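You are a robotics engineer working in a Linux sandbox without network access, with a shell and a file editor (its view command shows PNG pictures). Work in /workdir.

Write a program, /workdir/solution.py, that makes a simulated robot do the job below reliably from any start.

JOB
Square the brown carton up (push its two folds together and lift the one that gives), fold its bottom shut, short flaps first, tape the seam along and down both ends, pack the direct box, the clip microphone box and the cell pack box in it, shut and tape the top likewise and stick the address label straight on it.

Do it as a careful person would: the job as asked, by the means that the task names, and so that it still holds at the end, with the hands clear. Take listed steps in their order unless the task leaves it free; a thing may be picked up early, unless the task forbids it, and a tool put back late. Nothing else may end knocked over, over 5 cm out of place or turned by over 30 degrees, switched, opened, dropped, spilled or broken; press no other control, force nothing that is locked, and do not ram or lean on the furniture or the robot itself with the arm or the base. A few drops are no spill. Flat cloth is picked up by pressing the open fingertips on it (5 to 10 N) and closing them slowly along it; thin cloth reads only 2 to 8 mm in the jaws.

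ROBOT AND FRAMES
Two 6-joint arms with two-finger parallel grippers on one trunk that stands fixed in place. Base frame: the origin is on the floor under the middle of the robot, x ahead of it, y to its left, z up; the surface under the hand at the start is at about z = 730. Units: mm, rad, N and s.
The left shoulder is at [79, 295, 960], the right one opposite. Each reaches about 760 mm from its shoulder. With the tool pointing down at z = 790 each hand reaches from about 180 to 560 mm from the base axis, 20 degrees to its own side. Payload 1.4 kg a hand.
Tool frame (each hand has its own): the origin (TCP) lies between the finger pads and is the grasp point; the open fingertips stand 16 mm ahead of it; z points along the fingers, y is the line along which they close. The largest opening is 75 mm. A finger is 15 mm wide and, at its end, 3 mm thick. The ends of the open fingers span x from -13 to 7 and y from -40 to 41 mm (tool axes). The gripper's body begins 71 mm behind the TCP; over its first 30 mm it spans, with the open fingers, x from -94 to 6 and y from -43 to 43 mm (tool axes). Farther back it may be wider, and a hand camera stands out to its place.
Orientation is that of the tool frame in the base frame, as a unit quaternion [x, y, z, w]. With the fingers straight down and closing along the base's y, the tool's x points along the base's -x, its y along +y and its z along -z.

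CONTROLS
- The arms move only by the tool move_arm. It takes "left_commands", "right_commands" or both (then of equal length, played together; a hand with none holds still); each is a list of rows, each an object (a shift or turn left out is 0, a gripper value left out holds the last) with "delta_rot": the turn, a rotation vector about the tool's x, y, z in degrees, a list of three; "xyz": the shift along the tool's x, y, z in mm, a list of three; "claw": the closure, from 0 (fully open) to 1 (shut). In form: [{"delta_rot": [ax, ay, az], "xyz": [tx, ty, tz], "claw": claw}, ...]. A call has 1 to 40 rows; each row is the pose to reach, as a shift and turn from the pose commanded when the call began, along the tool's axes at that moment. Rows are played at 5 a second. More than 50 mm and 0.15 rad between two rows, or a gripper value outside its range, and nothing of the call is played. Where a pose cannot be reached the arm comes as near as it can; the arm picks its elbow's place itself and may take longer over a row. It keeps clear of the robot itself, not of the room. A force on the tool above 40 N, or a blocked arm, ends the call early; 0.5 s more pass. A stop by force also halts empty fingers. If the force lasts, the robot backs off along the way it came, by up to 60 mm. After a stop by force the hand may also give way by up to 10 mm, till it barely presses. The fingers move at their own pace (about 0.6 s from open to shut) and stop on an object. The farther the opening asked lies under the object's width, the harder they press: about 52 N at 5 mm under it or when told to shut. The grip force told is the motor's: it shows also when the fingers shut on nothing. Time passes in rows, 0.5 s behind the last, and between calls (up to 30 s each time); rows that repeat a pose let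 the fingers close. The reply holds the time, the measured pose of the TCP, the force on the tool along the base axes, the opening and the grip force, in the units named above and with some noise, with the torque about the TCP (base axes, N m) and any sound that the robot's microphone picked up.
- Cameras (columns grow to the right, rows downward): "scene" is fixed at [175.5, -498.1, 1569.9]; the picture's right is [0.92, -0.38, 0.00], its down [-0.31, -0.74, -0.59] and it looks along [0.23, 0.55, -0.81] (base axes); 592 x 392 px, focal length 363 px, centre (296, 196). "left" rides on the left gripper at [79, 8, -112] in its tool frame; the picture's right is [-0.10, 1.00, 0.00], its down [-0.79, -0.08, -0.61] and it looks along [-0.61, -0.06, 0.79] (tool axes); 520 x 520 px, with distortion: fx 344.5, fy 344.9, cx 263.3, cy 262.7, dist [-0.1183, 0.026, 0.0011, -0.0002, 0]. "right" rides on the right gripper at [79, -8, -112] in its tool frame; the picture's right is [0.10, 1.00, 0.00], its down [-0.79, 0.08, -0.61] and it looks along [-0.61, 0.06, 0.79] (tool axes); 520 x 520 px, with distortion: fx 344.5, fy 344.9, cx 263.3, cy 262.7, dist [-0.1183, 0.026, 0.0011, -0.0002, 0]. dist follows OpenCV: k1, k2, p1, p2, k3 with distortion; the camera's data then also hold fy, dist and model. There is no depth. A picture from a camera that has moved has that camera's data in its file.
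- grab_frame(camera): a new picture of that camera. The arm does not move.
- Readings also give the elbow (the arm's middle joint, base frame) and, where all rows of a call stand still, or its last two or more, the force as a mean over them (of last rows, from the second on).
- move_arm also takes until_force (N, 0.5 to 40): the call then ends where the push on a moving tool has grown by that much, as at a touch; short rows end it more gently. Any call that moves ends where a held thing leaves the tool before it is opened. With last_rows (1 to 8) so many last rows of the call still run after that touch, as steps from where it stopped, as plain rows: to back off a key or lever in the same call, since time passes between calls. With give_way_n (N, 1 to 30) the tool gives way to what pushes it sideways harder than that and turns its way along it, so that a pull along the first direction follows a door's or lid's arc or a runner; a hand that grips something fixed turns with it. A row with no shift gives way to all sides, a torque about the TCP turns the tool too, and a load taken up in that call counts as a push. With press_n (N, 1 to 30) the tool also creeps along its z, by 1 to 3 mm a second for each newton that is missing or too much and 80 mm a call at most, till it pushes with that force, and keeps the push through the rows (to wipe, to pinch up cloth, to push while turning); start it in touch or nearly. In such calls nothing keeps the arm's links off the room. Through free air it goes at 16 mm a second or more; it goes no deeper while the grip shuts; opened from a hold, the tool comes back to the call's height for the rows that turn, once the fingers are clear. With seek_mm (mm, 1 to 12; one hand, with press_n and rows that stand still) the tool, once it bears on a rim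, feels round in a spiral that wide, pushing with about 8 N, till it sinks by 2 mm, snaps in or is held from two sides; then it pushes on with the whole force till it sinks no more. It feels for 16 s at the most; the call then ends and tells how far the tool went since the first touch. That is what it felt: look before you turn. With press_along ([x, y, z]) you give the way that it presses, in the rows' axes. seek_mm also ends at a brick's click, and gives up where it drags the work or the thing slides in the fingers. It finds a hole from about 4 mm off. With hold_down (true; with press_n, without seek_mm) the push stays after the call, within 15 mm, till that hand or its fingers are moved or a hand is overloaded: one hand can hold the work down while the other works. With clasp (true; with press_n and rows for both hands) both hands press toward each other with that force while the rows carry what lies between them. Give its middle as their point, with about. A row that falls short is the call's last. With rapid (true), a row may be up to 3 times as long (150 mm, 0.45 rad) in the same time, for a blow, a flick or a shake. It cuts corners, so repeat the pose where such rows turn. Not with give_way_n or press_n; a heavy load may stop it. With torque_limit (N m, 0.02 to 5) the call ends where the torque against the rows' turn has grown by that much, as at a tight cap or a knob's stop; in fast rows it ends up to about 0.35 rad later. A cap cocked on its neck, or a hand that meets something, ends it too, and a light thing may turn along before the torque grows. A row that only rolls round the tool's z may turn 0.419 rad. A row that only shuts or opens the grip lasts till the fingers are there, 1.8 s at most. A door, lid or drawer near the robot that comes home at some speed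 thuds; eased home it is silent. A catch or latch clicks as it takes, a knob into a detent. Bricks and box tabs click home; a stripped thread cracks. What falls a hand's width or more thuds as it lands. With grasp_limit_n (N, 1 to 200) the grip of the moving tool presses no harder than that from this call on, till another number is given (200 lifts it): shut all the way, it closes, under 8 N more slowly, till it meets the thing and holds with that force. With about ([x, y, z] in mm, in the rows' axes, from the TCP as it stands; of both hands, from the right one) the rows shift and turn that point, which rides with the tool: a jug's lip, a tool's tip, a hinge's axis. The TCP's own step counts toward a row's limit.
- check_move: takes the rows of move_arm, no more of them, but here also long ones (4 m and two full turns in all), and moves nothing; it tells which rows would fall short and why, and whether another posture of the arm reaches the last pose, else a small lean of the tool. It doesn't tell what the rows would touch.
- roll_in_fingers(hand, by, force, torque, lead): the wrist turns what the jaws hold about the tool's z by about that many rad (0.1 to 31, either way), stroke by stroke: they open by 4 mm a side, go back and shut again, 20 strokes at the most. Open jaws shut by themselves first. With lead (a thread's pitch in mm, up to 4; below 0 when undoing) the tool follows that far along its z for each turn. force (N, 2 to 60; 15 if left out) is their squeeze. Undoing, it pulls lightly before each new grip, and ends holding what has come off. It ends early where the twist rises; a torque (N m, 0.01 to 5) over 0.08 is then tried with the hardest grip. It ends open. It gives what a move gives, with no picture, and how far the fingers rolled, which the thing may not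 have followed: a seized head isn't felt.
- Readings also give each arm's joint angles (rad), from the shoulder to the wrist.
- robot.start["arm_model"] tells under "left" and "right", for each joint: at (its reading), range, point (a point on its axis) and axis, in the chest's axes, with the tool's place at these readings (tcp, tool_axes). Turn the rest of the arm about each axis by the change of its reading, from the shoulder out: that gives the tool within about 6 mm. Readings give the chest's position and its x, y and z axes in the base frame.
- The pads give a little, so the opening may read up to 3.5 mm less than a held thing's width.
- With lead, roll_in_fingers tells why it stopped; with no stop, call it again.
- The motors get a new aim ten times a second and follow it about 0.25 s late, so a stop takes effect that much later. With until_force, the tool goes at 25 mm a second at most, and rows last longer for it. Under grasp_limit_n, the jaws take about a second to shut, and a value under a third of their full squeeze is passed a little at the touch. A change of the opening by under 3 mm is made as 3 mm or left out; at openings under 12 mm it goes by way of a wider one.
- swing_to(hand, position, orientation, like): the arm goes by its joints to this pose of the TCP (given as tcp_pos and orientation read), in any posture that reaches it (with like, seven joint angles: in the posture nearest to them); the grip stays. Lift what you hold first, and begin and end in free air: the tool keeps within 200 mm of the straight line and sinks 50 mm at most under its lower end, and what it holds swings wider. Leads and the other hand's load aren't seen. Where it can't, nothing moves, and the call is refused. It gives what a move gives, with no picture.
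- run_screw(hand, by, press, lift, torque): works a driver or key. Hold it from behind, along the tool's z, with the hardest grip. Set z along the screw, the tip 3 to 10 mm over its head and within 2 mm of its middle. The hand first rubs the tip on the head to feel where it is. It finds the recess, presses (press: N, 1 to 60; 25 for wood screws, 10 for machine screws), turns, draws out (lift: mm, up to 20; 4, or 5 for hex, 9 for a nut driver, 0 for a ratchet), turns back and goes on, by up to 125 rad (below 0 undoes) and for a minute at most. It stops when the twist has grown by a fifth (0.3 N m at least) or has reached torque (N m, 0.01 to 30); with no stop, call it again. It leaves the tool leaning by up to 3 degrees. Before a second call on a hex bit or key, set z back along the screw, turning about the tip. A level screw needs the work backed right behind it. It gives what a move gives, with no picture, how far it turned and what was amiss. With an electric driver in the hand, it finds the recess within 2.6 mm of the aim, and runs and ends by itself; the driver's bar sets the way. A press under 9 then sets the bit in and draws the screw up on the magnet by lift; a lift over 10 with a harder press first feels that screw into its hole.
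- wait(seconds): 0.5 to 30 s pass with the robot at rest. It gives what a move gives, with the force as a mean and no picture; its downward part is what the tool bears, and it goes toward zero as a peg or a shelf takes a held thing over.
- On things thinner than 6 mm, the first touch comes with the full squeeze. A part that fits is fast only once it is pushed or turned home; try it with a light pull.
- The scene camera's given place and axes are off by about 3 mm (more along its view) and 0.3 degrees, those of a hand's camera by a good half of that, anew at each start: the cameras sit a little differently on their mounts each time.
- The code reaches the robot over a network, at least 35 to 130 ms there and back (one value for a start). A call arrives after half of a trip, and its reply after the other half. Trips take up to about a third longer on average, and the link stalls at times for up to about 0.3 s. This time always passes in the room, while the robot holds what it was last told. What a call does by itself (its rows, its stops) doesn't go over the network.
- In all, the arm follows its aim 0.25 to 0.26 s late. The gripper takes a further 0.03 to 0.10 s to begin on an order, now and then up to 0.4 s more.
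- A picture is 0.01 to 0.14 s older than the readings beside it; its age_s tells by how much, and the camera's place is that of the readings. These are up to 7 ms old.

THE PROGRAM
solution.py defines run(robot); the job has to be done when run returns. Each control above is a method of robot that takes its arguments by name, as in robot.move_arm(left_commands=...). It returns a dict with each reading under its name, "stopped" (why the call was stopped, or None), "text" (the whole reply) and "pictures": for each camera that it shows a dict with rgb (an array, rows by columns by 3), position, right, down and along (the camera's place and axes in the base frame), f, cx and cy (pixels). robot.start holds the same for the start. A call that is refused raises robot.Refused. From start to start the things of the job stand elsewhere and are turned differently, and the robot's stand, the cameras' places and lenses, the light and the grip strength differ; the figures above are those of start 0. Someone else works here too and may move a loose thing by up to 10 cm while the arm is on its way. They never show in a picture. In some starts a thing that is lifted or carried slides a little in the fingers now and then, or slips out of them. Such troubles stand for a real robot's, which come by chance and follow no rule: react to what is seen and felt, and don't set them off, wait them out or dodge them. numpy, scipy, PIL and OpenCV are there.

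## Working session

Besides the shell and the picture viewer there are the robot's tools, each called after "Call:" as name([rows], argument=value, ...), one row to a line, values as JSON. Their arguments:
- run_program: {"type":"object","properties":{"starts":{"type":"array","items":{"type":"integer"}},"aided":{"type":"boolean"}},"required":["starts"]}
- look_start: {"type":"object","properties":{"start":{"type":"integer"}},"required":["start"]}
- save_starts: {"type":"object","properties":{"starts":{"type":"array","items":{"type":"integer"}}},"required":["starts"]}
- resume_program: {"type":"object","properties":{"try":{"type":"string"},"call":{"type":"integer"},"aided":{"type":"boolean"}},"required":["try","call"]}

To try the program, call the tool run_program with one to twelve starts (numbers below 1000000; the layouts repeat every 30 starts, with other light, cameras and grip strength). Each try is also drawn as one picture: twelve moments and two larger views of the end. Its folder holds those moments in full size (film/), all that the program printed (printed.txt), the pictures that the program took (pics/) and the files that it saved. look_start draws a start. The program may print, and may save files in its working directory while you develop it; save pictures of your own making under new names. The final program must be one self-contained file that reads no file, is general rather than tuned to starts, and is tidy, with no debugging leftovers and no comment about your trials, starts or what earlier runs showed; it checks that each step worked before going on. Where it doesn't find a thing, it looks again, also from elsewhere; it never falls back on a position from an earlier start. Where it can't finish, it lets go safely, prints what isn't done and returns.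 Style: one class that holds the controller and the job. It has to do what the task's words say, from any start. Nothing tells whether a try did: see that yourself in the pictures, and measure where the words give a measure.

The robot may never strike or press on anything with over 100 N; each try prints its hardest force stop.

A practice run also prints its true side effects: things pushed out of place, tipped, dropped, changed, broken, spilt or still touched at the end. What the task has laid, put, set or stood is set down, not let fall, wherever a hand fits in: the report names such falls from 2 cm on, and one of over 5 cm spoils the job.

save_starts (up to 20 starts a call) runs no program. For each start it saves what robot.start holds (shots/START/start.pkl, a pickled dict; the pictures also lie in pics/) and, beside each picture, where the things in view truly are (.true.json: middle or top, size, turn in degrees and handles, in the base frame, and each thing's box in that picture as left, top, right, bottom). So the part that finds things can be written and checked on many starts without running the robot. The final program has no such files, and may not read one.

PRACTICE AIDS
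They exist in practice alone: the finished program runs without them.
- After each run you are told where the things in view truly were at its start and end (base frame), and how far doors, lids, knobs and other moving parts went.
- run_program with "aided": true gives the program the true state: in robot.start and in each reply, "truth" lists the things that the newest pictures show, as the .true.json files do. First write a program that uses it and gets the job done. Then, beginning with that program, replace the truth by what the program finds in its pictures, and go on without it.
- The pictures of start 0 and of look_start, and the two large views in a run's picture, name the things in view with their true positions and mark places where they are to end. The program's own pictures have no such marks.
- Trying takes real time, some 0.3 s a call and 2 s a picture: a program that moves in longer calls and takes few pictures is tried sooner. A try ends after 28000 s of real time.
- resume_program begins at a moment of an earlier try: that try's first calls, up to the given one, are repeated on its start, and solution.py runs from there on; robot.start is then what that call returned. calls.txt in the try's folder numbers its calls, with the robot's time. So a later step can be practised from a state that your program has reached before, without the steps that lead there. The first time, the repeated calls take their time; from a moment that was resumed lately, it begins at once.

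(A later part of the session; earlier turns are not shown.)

Call:
run_program(starts=[130,131,132,133,134,135,136,137,138,139,140,142])

```text
start 130: the program ran to its end; ended at 1180 s after 644 calls; force stops 0; side effects: none; picture: runs/104_start130/film.png
truly, at the start (base frame, mm): brown carton middle [427.0, -242.0, 732.0], turned -19.0 degrees; direct box middle [379.0, -25.0, 748.0], turned 11.0 degrees; brown carton inside top [413.0, -284.0, 803.0], turned -19.0 degrees; clip microphone box middle [342.0, 203.0, 746.0], turned -67.0 degrees; cell pack box middle [592.0, -77.0, 745.0], turned -14.0 degrees; address label middle [647.0, 62.0, 805.0], turned -100.0 degrees; brown carton left wall middle [399.0, -232.0, 738.0], turned to 2.0 degrees (shut 90.0, open 0.0); brown carton left top flap middle [426.0, -154.0, 738.0], turned to 0.0 degrees (shut 90.0, open 0.0); brown carton left bottom flap middle [372.0, -310.0, 738.0], turned to 0.0 degrees (shut 90.0, open 0.0); brown carton front top flap middle [455.0, -160.0, 732.0], turned to 0.0 degrees (shut 90.0, open 0.0); brown carton front bottom flap middle [399.0, -324.0, 732.0], turned to 0.0 degrees (shut 90.0, open 0.0); brown carton back wall middle [560.0, -287.0, 741.0], turned to 178.0 degrees (shut 90.0, open 0.0); brown carton back top flap middle [588.0, -206.0, 741.0], turned to 0.0 degrees (shut 90.0, open 0.0); brown carton back bottom flap middle [532.0, -369.0, 741.0], turned to 0.0 degrees (shut 90.0, open 0.0)
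truly, at the end (base frame, mm): brown carton middle [499.0, -123.0, 782.0], turned -95.0 degrees; address label middle [396.0, -114.0, 835.0], turned 177.0 degrees
truly, parts that move: brown carton left wall turns from 90 (shut) to 0 (open) degrees: 2 at the start, 2 to 135 on the way, 88.3 at the end; brown carton left top flap turns from 90 (shut) to 0 (open) degrees: 0 at the start, -72.8 to 147.6 on the way, 90 at the end; brown carton left bottom flap turns from 90 (shut) to 0 (open) degrees: 0 at the start, 0 to 149.5 on the way, 89.7 at the end; brown carton front top flap turns from 90 (shut) to 0 (open) degrees: 0 at the start, -1.5 to 90.3 on the way, 90.3 at the end; brown carton front bottom flap turns from 90 (shut) to 0 (open) degrees: 0 at the start, 0 to 90.4 on the way, 90 at the end; brown carton back wall turns from 90 (shut) to 0 (open) degrees: 178 at the start, 45 to 178 on the way, 91.7 at the end; brown carton back top flap turns from 90 (shut) to 0 (open) degrees: 0 at the start, 0 to 90.4 on the way, 90.3 at the end; brown carton back bottom flap turns from 90 (shut) to 0 (open) degrees: 0 at the start, -1.4 to 90.4 on the way, 90 at the end
Trying to make room: the fingers have missed the direct box.
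The label is 2 degrees off the line of the seam.
The carton is packed, shut, taped and labelled.

start 131: the program ran to its end; ended at 1116 s after 593 calls; force stops 0; side effects: none; picture: runs/104_start131/film.png
truly, at the start (base frame, mm): brown carton middle [404.0, -100.0, 732.0], turned -107.0 degrees; direct box middle [397.0, 335.0, 748.0], turned -143.0 degrees; brown carton inside top [361.0, -87.0, 803.0], turned -107.0 degrees; clip microphone box middle [402.0, 199.0, 746.0], turned -168.0 degrees; cell pack box middle [548.0, 88.0, 745.0], turned -44.0 degrees; address label middle [661.0, 177.0, 805.0], turned -79.0 degrees; brown carton front bottom flap middle [321.0, -75.0, 732.0], turned to 0.0 degrees (shut 90.0, open 0.0); brown carton left bottom flap middle [333.0, -47.0, 738.0], turned to 0.0 degrees (shut 90.0, open 0.0); brown carton back bottom flap middle [280.0, -209.0, 741.0], turned to 0.0 degrees (shut 90.0, open 0.0); brown carton left wall middle [412.0, -71.0, 738.0], turned to 2.0 degrees (shut 90.0, open 0.0); brown carton back wall middle [363.0, -234.0, 741.0], turned to 178.0 degrees (shut 90.0, open 0.0); brown carton left top flap middle [491.0, -95.0, 738.0], turned to 0.0 degrees (shut 90.0, open 0.0); brown carton front top flap middle [486.0, -125.0, 732.0], turned to 0.0 degrees (shut 90.0, open 0.0); brown carton back top flap middle [446.0, -259.0, 741.0], turned to 0.0 degrees (shut 90.0, open 0.0); blue tape gun middle [453.0, -452.0, 759.0], turned -11.0 degrees
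truly, at the end (base frame, mm): brown carton middle [502.0, -132.0, 782.0], turned -97.0 degrees; address label middle [392.0, -123.0, 835.0], turned 175.0 degrees
truly, parts that move: brown carton front bottom flap turns from 90 (shut) to 0 (open) degrees: 0 at the start, 0 to 90.3 on the way, 90 at the end; brown carton left bottom flap turns from 90 (shut) to 0 (open) degrees: 0 at the start, 0 to 149 on the way, 89.7 at the end; brown carton back bottom flap turns from 90 (shut) to 0 (open) degrees: 0 at the start, -1.4 to 90.4 on the way, 90 at the end; brown carton left wall turns from 90 (shut) to 0 (open) degrees: 2 at the start, 2 to 135 on the way, 87.2 at the end; brown carton back wall turns from 90 (shut) to 0 (open) degrees: 178 at the start, 45 to 178 on the way, 92.8 at the end; brown carton left top flap turns from 90 (shut) to 0 (open) degrees: 0 at the start, -74.2 to 147.4 on the way, 90 at the end; brown carton front top flap turns from 90 (shut) to 0 (open) degrees: 0 at the start, -1.5 to 90.3 on the way, 90.2 at the end; brown carton back top flap turns from 90 (shut) to 0 (open) degrees: 0 at the start, -0.1 to 90.3 on the way, 90.3 at the end
The label is 0 degrees off the line of the seam.
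The carton is packed, shut, taped and labelled.

start 132: the program ran to its end; ended at 1189 s after 638 calls; force stops 0; side effects: none; picture: runs/104_start132/film.png
truly, at the start (base frame, mm): brown carton middle [331.0, -172.0, 732.0], turned -83.0 degrees; direct box middle [403.0, 186.0, 748.0], turned 135.0 degrees; brown carton inside top [286.0, -177.0, 803.0], turned -83.0 degrees; clip microphone box middle [284.0, 18.0, 746.0], turned 63.0 degrees; cell pack box middle [593.0, -21.0, 745.0], turned 50.0 degrees; address label middle [514.0, 127.0, 805.0], turned -106.0 degrees; brown carton left wall middle [327.0, -142.0, 738.0], turned to 2.0 degrees (shut 90.0, open 0.0); brown carton left bottom flap middle [245.0, -152.0, 738.0], turned to 0.0 degrees (shut 90.0, open 0.0); brown carton front bottom flap middle [245.0, -182.0, 732.0], turned to 0.0 degrees (shut 90.0, open 0.0); brown carton left top flap middle [409.0, -132.0, 738.0], turned to 0.0 degrees (shut 90.0, open 0.0); brown carton front top flap middle [416.0, -161.0, 732.0], turned to 0.0 degrees (shut 90.0, open 0.0); brown carton back wall middle [348.0, -311.0, 741.0], turned to 178.0 degrees (shut 90.0, open 0.0); brown carton back bottom flap middle [262.0, -321.0, 741.0], turned to 0.0 degrees (shut 90.0, open 0.0); brown carton back top flap middle [434.0, -300.0, 741.0], turned to 0.0 degrees (shut 90.0, open 0.0)
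truly, at the end (base frame, mm): brown carton middle [489.0, -125.0, 782.0], turned -93.0 degrees; address label middle [378.0, -125.0, 835.0], turned 179.0 degrees
truly, parts that move: brown carton left wall turns from 90 (shut) to 0 (open) degrees: 2 at the start, 2 to 135 on the way, 88.3 at the end; brown carton left bottom flap turns from 90 (shut) to 0 (open) degrees: 0 at the start, 0 to 149.6 on the way, 89.8 at the end; brown carton front bottom flap turns from 90 (shut) to 0 (open) degrees: 0 at the start, 0 to 90.4 on the way, 90 at the end; brown carton left top flap turns from 90 (shut) to 0 (open) degrees: 0 at the start, -71.8 to 147.6 on the way, 90 at the end; brown carton front top flap turns from 90 (shut) to 0 (open) degrees: 0 at the start, -1.4 to 90.3 on the way, 90.2 at the end; brown carton back wall turns from 90 (shut) to 0 (open) degrees: 178 at the start, 45 to 178 on the way, 91.7 at the end; brown carton back bottom flap turns from 90 (shut) to 0 (open) degrees: 0 at the start, -1.4 to 90.3 on the way, 90.1 at the end; brown carton back top flap turns from 90 (shut) to 0 (open) degrees: 0 at the start, 0 to 90.4 on the way, 90.3 at the end
The label is 1 degrees off the line of the seam.
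The carton is packed, shut, taped and labelled.

start 133: the program ran to its end; ended at 1257 s after 670 calls; force stops 0; side effects: none; picture: runs/104_start133/film.png
truly, at the start (base frame, mm): direct box middle [438.0, -60.0, 748.0], turned -179.0 degrees; brown carton inside top [455.0, -220.0, 803.0], turned -96.0 degrees; clip microphone box middle [414.0, 84.0, 746.0], turned 46.0 degrees; cell pack box middle [601.0, 45.0, 745.0], turned -2.0 degrees; address label middle [721.0, -46.0, 805.0], turned -90.0 degrees; brown carton front bottom flap middle [413.0, -215.0, 732.0], turned to 0.0 degrees (shut 90.0, open 0.0); brown carton left bottom flap middle [420.0, -186.0, 738.0], turned to 0.0 degrees (shut 90.0, open 0.0); brown carton back bottom flap middle [399.0, -354.0, 741.0], turned to 0.0 degrees (shut 90.0, open 0.0); brown carton left wall middle [502.0, -194.0, 738.0], turned to 2.0 degrees (shut 90.0, open 0.0); brown carton back wall middle [485.0, -363.0, 741.0], turned to 178.0 degrees (shut 90.0, open 0.0); brown carton left top flap middle [584.0, -203.0, 738.0], turned to 0.0 degrees (shut 90.0, open 0.0); brown carton front top flap middle [585.0, -233.0, 732.0], turned to 0.0 degrees (shut 90.0, open 0.0); brown carton back top flap middle [570.0, -373.0, 741.0], turned to 0.0 degrees (shut 90.0, open 0.0)
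truly, at the end (base frame, mm): brown carton middle [507.0, -132.0, 782.0], turned -95.0 degrees; address label middle [395.0, -132.0, 835.0], turned 175.0 degrees
truly, parts that move: brown carton front bottom flap turns from 90 (shut) to 0 (open) degrees: 0 at the start, 0 to 90.3 on the way, 90.1 at the end; brown carton left bottom flap turns from 90 (shut) to 0 (open) degrees: 0 at the start, 0 to 148.6 on the way, 89.7 at the end; brown carton back bottom flap turns from 90 (shut) to 0 (open) degrees: 0 at the start, -1.4 to 90.3 on the way, 90.1 at the end; brown carton left wall turns from 90 (shut) to 0 (open) degrees: 2 at the start, 2 to 135 on the way, 88.3 at the end; brown carton back wall turns from 90 (shut) to 0 (open) degrees: 178 at the start, 45 to 178 on the way, 91.7 at the end; brown carton left top flap turns from 90 (shut) to 0 (open) degrees: 0 at the start, -97.7 to 147.3 on the way, 90 at the end; brown carton front top flap turns from 90 (shut) to 0 (open) degrees: 0 at the start, -1.5 to 90.3 on the way, 90.2 at the end; brown carton back top flap turns from 90 (shut) to 0 (open) degrees: 0 at the start, -0.1 to 90.3 on the way, 90.3 at the end
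Trying to shut and tape the top: the gun has slid in the hand.
The label is 0 degrees off the line of the seam.
The carton is packed, shut, taped and labelled.

start 134: the program ran to its end; ended at 1593 s after 805 calls; force stops 0; side effects: none; picture: runs/104_start134/film.png
truly, at the start (base frame, mm): brown carton middle [376.0, -62.0, 732.0], turned -36.0 degrees; direct box middle [387.0, 261.0, 748.0], turned 39.0 degrees; brown carton inside top [350.0, -98.0, 803.0], turned -36.0 degrees; clip microphone box middle [261.0, 229.0, 746.0], turned -52.0 degrees; cell pack box middle [443.0, 138.0, 745.0], turned -87.0 degrees; address label middle [562.0, 114.0, 805.0], turned -75.0 degrees; brown carton left bottom flap middle [303.0, -111.0, 738.0], turned to 0.0 degrees (shut 90.0, open 0.0); brown carton front bottom flap middle [326.0, -132.0, 732.0], turned to 0.0 degrees (shut 90.0, open 0.0); brown carton left wall middle [352.0, -45.0, 738.0], turned to 2.0 degrees (shut 90.0, open 0.0); brown carton left top flap middle [400.0, 22.0, 738.0], turned to 0.0 degrees (shut 90.0, open 0.0); brown carton back bottom flap middle [439.0, -214.0, 741.0], turned to 0.0 degrees (shut 90.0, open 0.0); brown carton front top flap middle [427.0, 8.0, 732.0], turned to 0.0 degrees (shut 90.0, open 0.0); brown carton back wall middle [489.0, -144.0, 741.0], turned to 178.0 degrees (shut 90.0, open 0.0); brown carton back top flap middle [540.0, -75.0, 741.0], turned to 0.0 degrees (shut 90.0, open 0.0); blue tape gun middle [408.0, -405.0, 759.0], turned 0.0 degrees; label feeder middle [598.0, 124.0, 767.0], turned -75.0 degrees
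truly, at the end (base frame, mm): brown carton middle [513.0, -133.0, 782.0], turned -91.0 degrees; address label middle [406.0, -134.0, 835.0], turned -180.0 degrees
truly, parts that move: brown carton left bottom flap turns from 90 (shut) to 0 (open) degrees: 0 at the start, 0 to 149.8 on the way, 89.7 at the end; brown carton front bottom flap turns from 90 (shut) to 0 (open) degrees: 0 at the start, 0 to 90.4 on the way, 90 at the end; brown carton left wall turns from 90 (shut) to 0 (open) degrees: 2 at the start, 2 to 135 on the way, 88.3 at the end; brown carton left top flap turns from 90 (shut) to 0 (open) degrees: 0 at the start, -73.6 to 148.7 on the way, 90.1 at the end; brown carton back bottom flap turns from 90 (shut) to 0 (open) degrees: 0 at the start, -1.4 to 90.4 on the way, 90.1 at the end; brown carton front top flap turns from 90 (shut) to 0 (open) degrees: 0 at the start, -1.4 to 90.4 on the way, 90.3 at the end; brown carton back wall turns from 90 (shut) to 0 (open) degrees: 178 at the start, 45 to 178 on the way, 91.7 at the end; brown carton back top flap turns from 90 (shut) to 0 (open) degrees: 0 at the start, -0.4 to 90.3 on the way, 90.3 at the end
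Trying to pack the boxes: a move was stopped: stopped in row 4 (left hand): the held thing left the tool; the commanded pose is now the measured one.
Trying to pack the boxes: a move was stopped: stopped in row 5 (left hand): the held thing left the tool; the commanded pose is now the measured one.
Trying to pack the boxes: a move was stopped: stopped in row 4 (left hand): the held thing left the tool; the commanded pose is now the measured one.
Trying to shut and tape the top: a long flap catches on a short one.
Trying to shut and tape the top: a long flap catches on a short one.
The label is 1 degrees off the line of the seam.
The carton is packed, shut, taped and labelled.

start 135: the program ran to its end; ended at 1185 s after 631 calls; force stops 0; side effects: none; picture: runs/104_start135/film.png
truly, at the start (base frame, mm): direct box middle [584.0, 73.0, 748.0], turned -145.0 degrees; brown carton inside top [473.0, -162.0, 803.0], turned -77.0 degrees; clip microphone box middle [397.0, 187.0, 746.0], turned 59.0 degrees; cell pack box middle [550.0, 212.0, 745.0], turned -114.0 degrees; address label middle [696.0, 101.0, 805.0], turned -87.0 degrees; brown carton left bottom flap middle [429.0, -142.0, 738.0], turned to 0.0 degrees (shut 90.0, open 0.0); brown carton front bottom flap middle [432.0, -172.0, 732.0], turned to 0.0 degrees (shut 90.0, open 0.0); brown carton left wall middle [510.0, -123.0, 738.0], turned to 2.0 degrees (shut 90.0, open 0.0); brown carton back bottom flap middle [464.0, -308.0, 741.0], turned to 0.0 degrees (shut 90.0, open 0.0); brown carton left top flap middle [590.0, -105.0, 738.0], turned to 0.0 degrees (shut 90.0, open 0.0); brown carton back wall middle [548.0, -289.0, 741.0], turned to 178.0 degrees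 (shut 90.0, open 0.0); brown carton front top flap middle [601.0, -133.0, 732.0], turned to 0.0 degrees (shut 90.0, open 0.0); brown carton back top flap middle [632.0, -269.0, 741.0], turned to 0.0 degrees (shut 90.0, open 0.0)
truly, at the end (base frame, mm): brown carton middle [505.0, -139.0, 782.0], turned -95.0 degrees; address label middle [395.0, -131.0, 835.0], turned 177.0 degrees
truly, parts that move: brown carton left bottom flap turns from 90 (shut) to 0 (open) degrees: 0 at the start, 0 to 149 on the way, 89.7 at the end; brown carton front bottom flap turns from 90 (shut) to 0 (open) degrees: 0 at the start, 0 to 90.3 on the way, 90 at the end; brown carton left wall turns from 90 (shut) to 0 (open) degrees: 2 at the start, 2 to 135 on the way, 88.3 at the end; brown carton back bottom flap turns from 90 (shut) to 0 (open) degrees: 0 at the start, -1.4 to 90.4 on the way, 90 at the end; brown carton left top flap turns from 90 (shut) to 0 (open) degrees: 0 at the start, -73.9 to 147.6 on the way, 90 at the end; brown carton back wall turns from 90 (shut) to 0 (open) degrees: 178 at the start, 45 to 178 on the way, 91.7 at the end; brown carton front top flap turns from 90 (shut) to 0 (open) degrees: 0 at the start, -1.5 to 90.4 on the way, 90.3 at the end; brown carton back top flap turns from 90 (shut) to 0 (open) degrees: 0 at the start, -0.4 to 90.3 on the way, 89.7 at the end
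The label is 0 degrees off the line of the seam.
The carton is packed, shut, taped and labelled.

start 136: the program crashed; ended at 176 s after 79 calls; force stops 0; side effects: direct box was let fall 3 cm into its place; picture: runs/104_start136/film.png
truly, at the start (base frame, mm): brown carton middle [438.0, -86.0, 732.0], turned -90.0 degrees; direct box middle [439.0, 210.0, 748.0], turned 133.0 degrees; brown carton inside top [393.0, -86.0, 803.0], turned -90.0 degrees; clip microphone box middle [405.0, 83.0, 746.0], turned -1.0 degrees; cell pack box middle [526.0, 56.0, 745.0], turned -176.0 degrees; address label middle [621.0, 104.0, 805.0], turned -90.0 degrees; brown carton back bottom flap middle [352.0, -226.0, 741.0], turned to 0.0 degrees (shut 90.0, open 0.0); brown carton front bottom flap middle [352.0, -86.0, 732.0], turned to 0.0 degrees (shut 90.0, open 0.0); brown carton left bottom flap middle [356.0, -56.0, 738.0], turned to 0.0 degrees (shut 90.0, open 0.0); brown carton back wall middle [438.0, -226.0, 741.0], turned to 178.0 degrees (shut 90.0, open 0.0); brown carton left wall middle [438.0, -56.0, 738.0], turned to 2.0 degrees (shut 90.0, open 0.0); brown carton back top flap middle [524.0, -226.0, 741.0], turned to 0.0 degrees (shut 90.0, open 0.0); brown carton front top flap middle [524.0, -86.0, 732.0], turned to 0.0 degrees (shut 90.0, open 0.0); brown carton left top flap middle [520.0, -56.0, 738.0], turned to 0.0 degrees (shut 90.0, open 0.0); label feeder middle [659.0, 104.0, 767.0], turned -90.0 degrees; blue tape gun middle [462.0, -472.0, 759.0], turned 10.0 degrees
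truly, at the end (base frame, mm): direct box middle [402.0, 307.0, 748.0], turned 153.0 degrees; brown carton inside top [393.0, -86.0, 803.0], turned -90.0 degrees; clip microphone box middle [405.0, 83.0, 746.0], turned -1.0 degrees; cell pack box middle [526.0, 56.0, 745.0], turned -176.0 degrees; address label middle [621.0, 104.0, 805.0], turned -90.0 degrees; blue tape gun middle [372.0, -556.0, 759.0], turned 40.0 degrees
truly, parts that move: brown carton back bottom flap turns from 90 (shut) to 0 (open) degrees: 0 at the start, 0 to 0 on the way, 0 at the end; brown carton front bottom flap turns from 90 (shut) to 0 (open) degrees: 0 at the start, 0 to 0 on the way, 0 at the end; brown carton left bottom flap turns from 90 (shut) to 0 (open) degrees: 0 at the start, 0 to 0 on the way, 0 at the end; brown carton back wall turns from 90 (shut) to 0 (open) degrees: 178 at the start, 178 to 178 on the way, 178 at the end; brown carton left wall turns from 90 (shut) to 0 (open) degrees: 2 at the start, 2 to 2 on the way, 2 at the end; brown carton back top flap turns from 90 (shut) to 0 (open) degrees: 0 at the start, 0 to 0 on the way, 0 at the end; brown carton front top flap turns from 90 (shut) to 0 (open) degrees: 0 at the start, 0 to 0 on the way, 0 at the end; brown carton left top flap turns from 90 (shut) to 0 (open) degrees: 0 at the start, 0 to 0 on the way, 0 at the end
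Trying to make room: a move was stopped: stopped in row 6 (left hand): the held thing left the tool; the commanded pose is now the measured one.
Traceback (most recent call last):
  File "solution.py", line 2815, in run
    Packer(robot).work()
    ~~~~~~~~~~~~~~~~~~^^
  File "solution.py", line 2802, in work
    while steps and self.attempt(*steps[0]):
                    ~~~~~~~~~~~~^^^^^^^^^^^
  File "solution.py", line 2793, in attempt
    self.recover()
    ~~~~~~~~~~~~^^
  File "solution.py", line 2772, in recover
    self.find_fallen(name)
    ~~~~~~~~~~~~~~~~^^^^^^
  File "solution.py", line 1405, in find_fallen
    views = self.find_fallen_box(name) if name in BOXES else self.find_fallen_gun()
            ~~~~~~~~~~~~~~~~~~~~^^^^^^
  File "solution.py", line 1394, in find_fallen_box
    views = self.views_around(box.p)
  File "solution.py", line 1319, in views_around
    views += self.close_view(hand, target)
             ~~~~~~~~~~~~~~~^^^^^^^^^^^^^^
  File "solution.py", line 1313, in close_view
    return [self.picture(hand)]
            ~~~~~~~~~~~~^^^^^^
  File "solution.py", line 948, in picture
    return self.view_of(camera, self.robot.grab_frame(camera=camera)['pictures'][camera])
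           ~~~~~~~~~~~~^^^^^^^^^^^^^^^^^^^^^^^^^^^^^^^^^^^^^^^^^^^^^^^^^^^^^^^^^^^^^^^^^^
  File "solution.py", line 970, in view_of
    grey = np.average(pixels, 0, neutral)
ZeroDivisionError: Weights sum to zero, can't be normalized

start 137: the program ran to its end; ended at 1184 s after 617 calls; force stops 0; side effects: none; picture: runs/104_start137/film.png
truly, at the start (base frame, mm): brown carton middle [397.0, -239.0, 732.0], turned -6.0 degrees; direct box middle [473.0, 82.0, 748.0], turned 82.0 degrees; brown carton inside top [392.0, -284.0, 803.0], turned -6.0 degrees; clip microphone box middle [375.0, 55.0, 746.0], turned 99.0 degrees; cell pack box middle [451.0, -54.0, 745.0], turned -3.0 degrees; address label middle [571.0, 57.0, 805.0], turned -86.0 degrees; brown carton left wall middle [367.0, -236.0, 738.0], turned to 2.0 degrees (shut 90.0, open 0.0); brown carton left bottom flap middle [358.0, -318.0, 738.0], turned to 0.0 degrees (shut 90.0, open 0.0); brown carton left top flap middle [377.0, -154.0, 738.0], turned to 0.0 degrees (shut 90.0, open 0.0); brown carton front bottom flap middle [388.0, -325.0, 732.0], turned to 0.0 degrees (shut 90.0, open 0.0); brown carton front top flap middle [407.0, -153.0, 732.0], turned to 0.0 degrees (shut 90.0, open 0.0); brown carton back wall middle [536.0, -255.0, 741.0], turned to 178.0 degrees (shut 90.0, open 0.0); brown carton back bottom flap middle [527.0, -341.0, 741.0], turned to 0.0 degrees (shut 90.0, open 0.0); brown carton back top flap middle [546.0, -169.0, 741.0], turned to 0.0 degrees (shut 90.0, open 0.0); blue tape gun middle [494.0, -592.0, 759.0], turned 29.0 degrees
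truly, at the end (base frame, mm): brown carton middle [505.0, -129.0, 782.0], turned -92.0 degrees; address label middle [398.0, -127.0, 835.0], turned 179.0 degrees
truly, parts that move: brown carton left wall turns from 90 (shut) to 0 (open) degrees: 2 at the start, 2 to 135 on the way, 88.2 at the end; brown carton left bottom flap turns from 90 (shut) to 0 (open) degrees: 0 at the start, 0 to 148.1 on the way, 89.7 at the end; brown carton left top flap turns from 90 (shut) to 0 (open) degrees: 0 at the start, -71.1 to 148.1 on the way, 89.9 at the end; brown carton front bottom flap turns from 90 (shut) to 0 (open) degrees: 0 at the start, 0 to 90.3 on the way, 90 at the end; brown carton front top flap turns from 90 (shut) to 0 (open) degrees: 0 at the start, -1.4 to 90.3 on the way, 90.2 at the end; brown carton back wall turns from 90 (shut) to 0 (open) degrees: 178 at the start, 45 to 178 on the way, 91.7 at the end; brown carton back bottom flap turns from 90 (shut) to 0 (open) degrees: 0 at the start, -1.4 to 90.3 on the way, 90.1 at the end; brown carton back top flap turns from 90 (shut) to 0 (open) degrees: 0 at the start, -0.1 to 90.3 on the way, 90.1 at the end
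The label is 0 degrees off the line of the seam.
The carton is packed, shut, taped and labelled.

start 138: the program ran to its end; ended at 660 s after 366 calls; force stops 0; side effects: none; picture: runs/104_start138/film.png
truly, at the start (base frame, mm): brown carton middle [435.0, -209.0, 732.0], turned -76.0 degrees; direct box middle [402.0, -9.0, 748.0], turned 173.0 degrees; brown carton inside top [392.0, -220.0, 803.0], turned -76.0 degrees; clip microphone box middle [413.0, 102.0, 746.0], turned 113.0 degrees; cell pack box middle [528.0, 62.0, 745.0], turned 106.0 degrees; address label middle [671.0, 33.0, 805.0], turned -111.0 degrees; brown carton left bottom flap middle [348.0, -200.0, 738.0], turned to 0.0 degrees (shut 90.0, open 0.0); brown carton front bottom flap middle [351.0, -230.0, 732.0], turned to 0.0 degrees (shut 90.0, open 0.0); brown carton left wall middle [428.0, -180.0, 738.0], turned to 2.0 degrees (shut 90.0, open 0.0); brown carton back bottom flap middle [385.0, -366.0, 741.0], turned to 0.0 degrees (shut 90.0, open 0.0); brown carton left top flap middle [508.0, -160.0, 738.0], turned to 0.0 degrees (shut 90.0, open 0.0); brown carton front top flap middle [519.0, -188.0, 732.0], turned to 0.0 degrees (shut 90.0, open 0.0); brown carton back wall middle [469.0, -345.0, 741.0], turned to 178.0 degrees (shut 90.0, open 0.0); brown carton back top flap middle [553.0, -324.0, 741.0], turned to 0.0 degrees (shut 90.0, open 0.0)
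truly, at the end (base frame, mm): brown carton middle [430.0, -232.0, 851.0], turned -46.0 degrees; direct box middle [417.0, 293.0, 748.0], turned -90.0 degrees; brown carton inside top [481.0, -183.0, 896.0], turned -46.0 degrees; clip microphone box middle [538.0, 259.0, 746.0], turned 90.0 degrees; cell pack box middle [325.0, 289.0, 745.0], turned 90.0 degrees; address label middle [671.0, 33.0, 805.0], turned -111.0 degrees
truly, parts that move: brown carton left bottom flap turns from 90 (shut) to 0 (open) degrees: 0 at the start, 0 to 0 on the way, 0 at the end; brown carton front bottom flap turns from 90 (shut) to 0 (open) degrees: 0 at the start, 0 to 0 on the way, 0 at the end; brown carton left wall turns from 90 (shut) to 0 (open) degrees: 2 at the start, 2 to 135 on the way, 78 at the end; brown carton back bottom flap turns from 90 (shut) to 0 (open) degrees: 0 at the start, -0.8 to 1 on the way, 0.9 at the end; brown carton left top flap turns from 90 (shut) to 0 (open) degrees: 0 at the start, 0 to 0 on the way, 0 at the end; brown carton front top flap turns from 90 (shut) to 0 (open) degrees: 0 at the start, 0 to 1.8 on the way, 0.5 at the end; brown carton back wall turns from 90 (shut) to 0 (open) degrees: 178 at the start, 45 to 178 on the way, 102 at the end; brown carton back top flap turns from 90 (shut) to 0 (open) degrees: 0 at the start, 0 to 0.1 on the way, 0.1 at the end
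Trying to shut and tape the bottom: the carton does not come to its place.
Trying to shut and tape the bottom: the right hand cannot reach [ 496. -329.  947.].
Trying to shut and tape the bottom: the right hand cannot reach [ 495. -331.  947.].
Trying to shut and tape the bottom: the right hand cannot reach [ 494. -331.  947.].
Trying to shut and tape the bottom: the right hand cannot reach [ 494. -332.  947.].
Trying to shut and tape the bottom: the right hand cannot reach [ 494. -332.  947.].
Trying to shut and tape the bottom: the right hand cannot reach [ 494. -332.  947.].
Trying to shut and tape the bottom: the right hand cannot reach [ 494. -332.  947.].
Trying to shut and tape the bottom: the right hand cannot reach [ 494. -332.  947.].
Trying to shut and tape the bottom: the right hand cannot reach [ 494. -332.  947.].
Not done: shut and tape the bottom; turn the carton upright; pack the boxes; shut and tape the top; stick the label on.

start 139: the program ran to its end; ended at 1146 s after 615 calls; force stops 0; side effects: none; picture: runs/104_start139/film.png
truly, at the start (base frame, mm): brown carton middle [470.0, -167.0, 732.0], turned -74.0 degrees; direct box middle [503.0, 94.0, 748.0], turned 171.0 degrees; brown carton inside top [427.0, -179.0, 803.0], turned -74.0 degrees; clip microphone box middle [401.0, 42.0, 746.0], turned 97.0 degrees; cell pack box middle [650.0, 32.0, 745.0], turned -141.0 degrees; address label middle [745.0, 45.0, 805.0], turned -94.0 degrees; brown carton left bottom flap middle [382.0, -161.0, 738.0], turned to 0.0 degrees (shut 90.0, open 0.0); brown carton front bottom flap middle [387.0, -191.0, 732.0], turned to 0.0 degrees (shut 90.0, open 0.0); brown carton left wall middle [461.0, -138.0, 738.0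], turned to 2.0 degrees (shut 90.0, open 0.0); brown carton back bottom flap middle [425.0, -325.0, 741.0], turned to 0.0 degrees (shut 90.0, open 0.0); brown carton back wall middle [508.0, -301.0, 741.0], turned to 178.0 degrees (shut 90.0, open 0.0); brown carton left top flap middle [541.0, -115.0, 738.0], turned to 0.0 degrees (shut 90.0, open 0.0); brown carton front top flap middle [553.0, -143.0, 732.0], turned to 0.0 degrees (shut 90.0, open 0.0); brown carton back top flap middle [591.0, -277.0, 741.0], turned to 0.0 degrees (shut 90.0, open 0.0)
truly, at the end (base frame, mm): brown carton middle [510.0, -133.0, 782.0], turned -94.0 degrees; address label middle [403.0, -130.0, 835.0], turned 177.0 degrees
truly, parts that move: brown carton left bottom flap turns from 90 (shut) to 0 (open) degrees: 0 at the start, 0 to 148.8 on the way, 89.7 at the end; brown carton front bottom flap turns from 90 (shut) to 0 (open) degrees: 0 at the start, 0 to 90.3 on the way, 90 at the end; brown carton left wall turns from 90 (shut) to 0 (open) degrees: 2 at the start, 2 to 135 on the way, 88.3 at the end; brown carton back bottom flap turns from 90 (shut) to 0 (open) degrees: 0 at the start, -1.4 to 90.4 on the way, 90 at the end; brown carton back wall turns from 90 (shut) to 0 (open) degrees: 178 at the start, 45 to 178 on the way, 91.7 at the end; brown carton left top flap turns from 90 (shut) to 0 (open) degrees: 0 at the start, -72.9 to 147.2 on the way, 90 at the end; brown carton front top flap turns from 90 (shut) to 0 (open) degrees: 0 at the start, -1.6 to 90.4 on the way, 90.2 at the end; brown carton back top flap turns from 90 (shut) to 0 (open) degrees: 0 at the start, -0.2 to 90.3 on the way, 90.3 at the end
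The label is 0 degrees off the line of the seam.
The carton is packed, shut, taped and labelled.

start 140: the program ran to its end; ended at 1214 s after 655 calls; force stops 0; side effects: none; picture: runs/104_start140/film.png
truly, at the start (base frame, mm): direct box middle [400.0, 166.0, 748.0], turned 100.0 degrees; brown carton inside top [447.0, -112.0, 803.0], turned -89.0 degrees; clip microphone box middle [364.0, 53.0, 746.0], turned -9.0 degrees; cell pack box middle [493.0, 96.0, 745.0], turned -14.0 degrees; address label middle [608.0, 120.0, 805.0], turned -73.0 degrees; brown carton left bottom flap middle [409.0, -82.0, 738.0], turned to 0.0 degrees (shut 90.0, open 0.0); brown carton front bottom flap middle [405.0, -113.0, 732.0], turned to 0.0 degrees (shut 90.0, open 0.0); brown carton back bottom flap middle [407.0, -253.0, 741.0], turned to 0.0 degrees (shut 90.0, open 0.0); brown carton left wall middle [491.0, -82.0, 738.0], turned to 2.0 degrees (shut 90.0, open 0.0); brown carton back wall middle [493.0, -252.0, 741.0], turned to 178.0 degrees (shut 90.0, open 0.0); brown carton left top flap middle [573.0, -81.0, 738.0], turned to 0.0 degrees (shut 90.0, open 0.0); brown carton front top flap middle [578.0, -111.0, 732.0], turned to 0.0 degrees (shut 90.0, open 0.0); brown carton back top flap middle [579.0, -251.0, 741.0], turned to 0.0 degrees (shut 90.0, open 0.0)
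truly, at the end (base frame, mm): address label middle [389.0, -128.0, 835.0], turned 176.0 degrees
truly, parts that move: brown carton left bottom flap turns from 90 (shut) to 0 (open) degrees: 0 at the start, 0 to 149.5 on the way, 89.7 at the end; brown carton front bottom flap turns from 90 (shut) to 0 (open) degrees: 0 at the start, 0 to 90.3 on the way, 90 at the end; brown carton back bottom flap turns from 90 (shut) to 0 (open) degrees: 0 at the start, -1.5 to 90.4 on the way, 90 at the end; brown carton left wall turns from 90 (shut) to 0 (open) degrees: 2 at the start, 2 to 135 on the way, 88.3 at the end; brown carton back wall turns from 90 (shut) to 0 (open) degrees: 178 at the start, 45 to 178 on the way, 91.7 at the end; brown carton left top flap turns from 90 (shut) to 0 (open) degrees: 0 at the start, -74.2 to 147.9 on the way, 90 at the end; brown carton front top flap turns from 90 (shut) to 0 (open) degrees: 0 at the start, -1.4 to 90.4 on the way, 90.3 at the end; brown carton back top flap turns from 90 (shut) to 0 (open) degrees: 0 at the start, 0 to 90.3 on the way, 90.3 at the end
Trying to shut and tape the top: the tape does not take on the carton.
The label is 0 degrees off the line of the seam.
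The carton is packed, shut, taped and labelled.

start 142: the program ran to its end; ended at 1527 s after 874 calls; force stops 0; side effects: none; picture: runs/104_start142/film.png
truly, at the start (base frame, mm): direct box middle [651.0, 64.0, 748.0], turned 40.0 degrees; brown carton inside top [517.0, -229.0, 803.0], turned -106.0 degrees; clip microphone box middle [478.0, 1.0, 746.0], turned 48.0 degrees; cell pack box middle [713.0, -89.0, 745.0], turned -90.0 degrees; address label middle [770.0, 62.0, 805.0], turned -115.0 degrees; brown carton front bottom flap middle [477.0, -217.0, 732.0], turned to 0.0 degrees (shut 90.0, open 0.0); brown carton back bottom flap middle [439.0, -352.0, 741.0], turned to 0.0 degrees (shut 90.0, open 0.0); brown carton left bottom flap middle [489.0, -189.0, 738.0], turned to 0.0 degrees (shut 90.0, open 0.0); brown carton left wall middle [568.0, -212.0, 738.0], turned to 2.0 degrees (shut 90.0, open 0.0); brown carton back wall middle [522.0, -375.0, 741.0], turned to 178.0 degrees (shut 90.0, open 0.0); brown carton left top flap middle [647.0, -234.0, 738.0], turned to 0.0 degrees (shut 90.0, open 0.0); brown carton front top flap middle [643.0, -264.0, 732.0], turned to 0.0 degrees (shut 90.0, open 0.0); brown carton back top flap middle [605.0, -399.0, 741.0], turned to 0.0 degrees (shut 90.0, open 0.0)
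truly, at the end (base frame, mm): brown carton middle [519.0, -102.0, 782.0], turned -88.0 degrees; address label middle [408.0, -118.0, 835.0], turned -176.0 degrees
truly, parts that move: brown carton front bottom flap turns from 90 (shut) to 0 (open) degrees: 0 at the start, 0 to 90 on the way, 90 at the end; brown carton back bottom flap turns from 90 (shut) to 0 (open) degrees: 0 at the start, -1.4 to 90.4 on the way, 90 at the end; brown carton left bottom flap turns from 90 (shut) to 0 (open) degrees: 0 at the start, 0 to 149.7 on the way, 89.7 at the end; brown carton left wall turns from 90 (shut) to 0 (open) degrees: 2 at the start, 2 to 135 on the way, 88.3 at the end; brown carton back wall turns from 90 (shut) to 0 (open) degrees: 178 at the start, 45 to 178 on the way, 91.7 at the end; brown carton left top flap turns from 90 (shut) to 0 (open) degrees: 0 at the start, -74 to 147.8 on the way, 90 at the end; brown carton front top flap turns from 90 (shut) to 0 (open) degrees: 0 at the start, -1.5 to 90.4 on the way, 90.3 at the end; brown carton back top flap turns from 90 (shut) to 0 (open) degrees: 0 at the start, 0 to 90.3 on the way, 90.3 at the end
Trying to shut and tape the top: the carton does not come to its place.
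The label is 0 degrees off the line of the seam.
The carton is packed, shut, taped and labelled.
```

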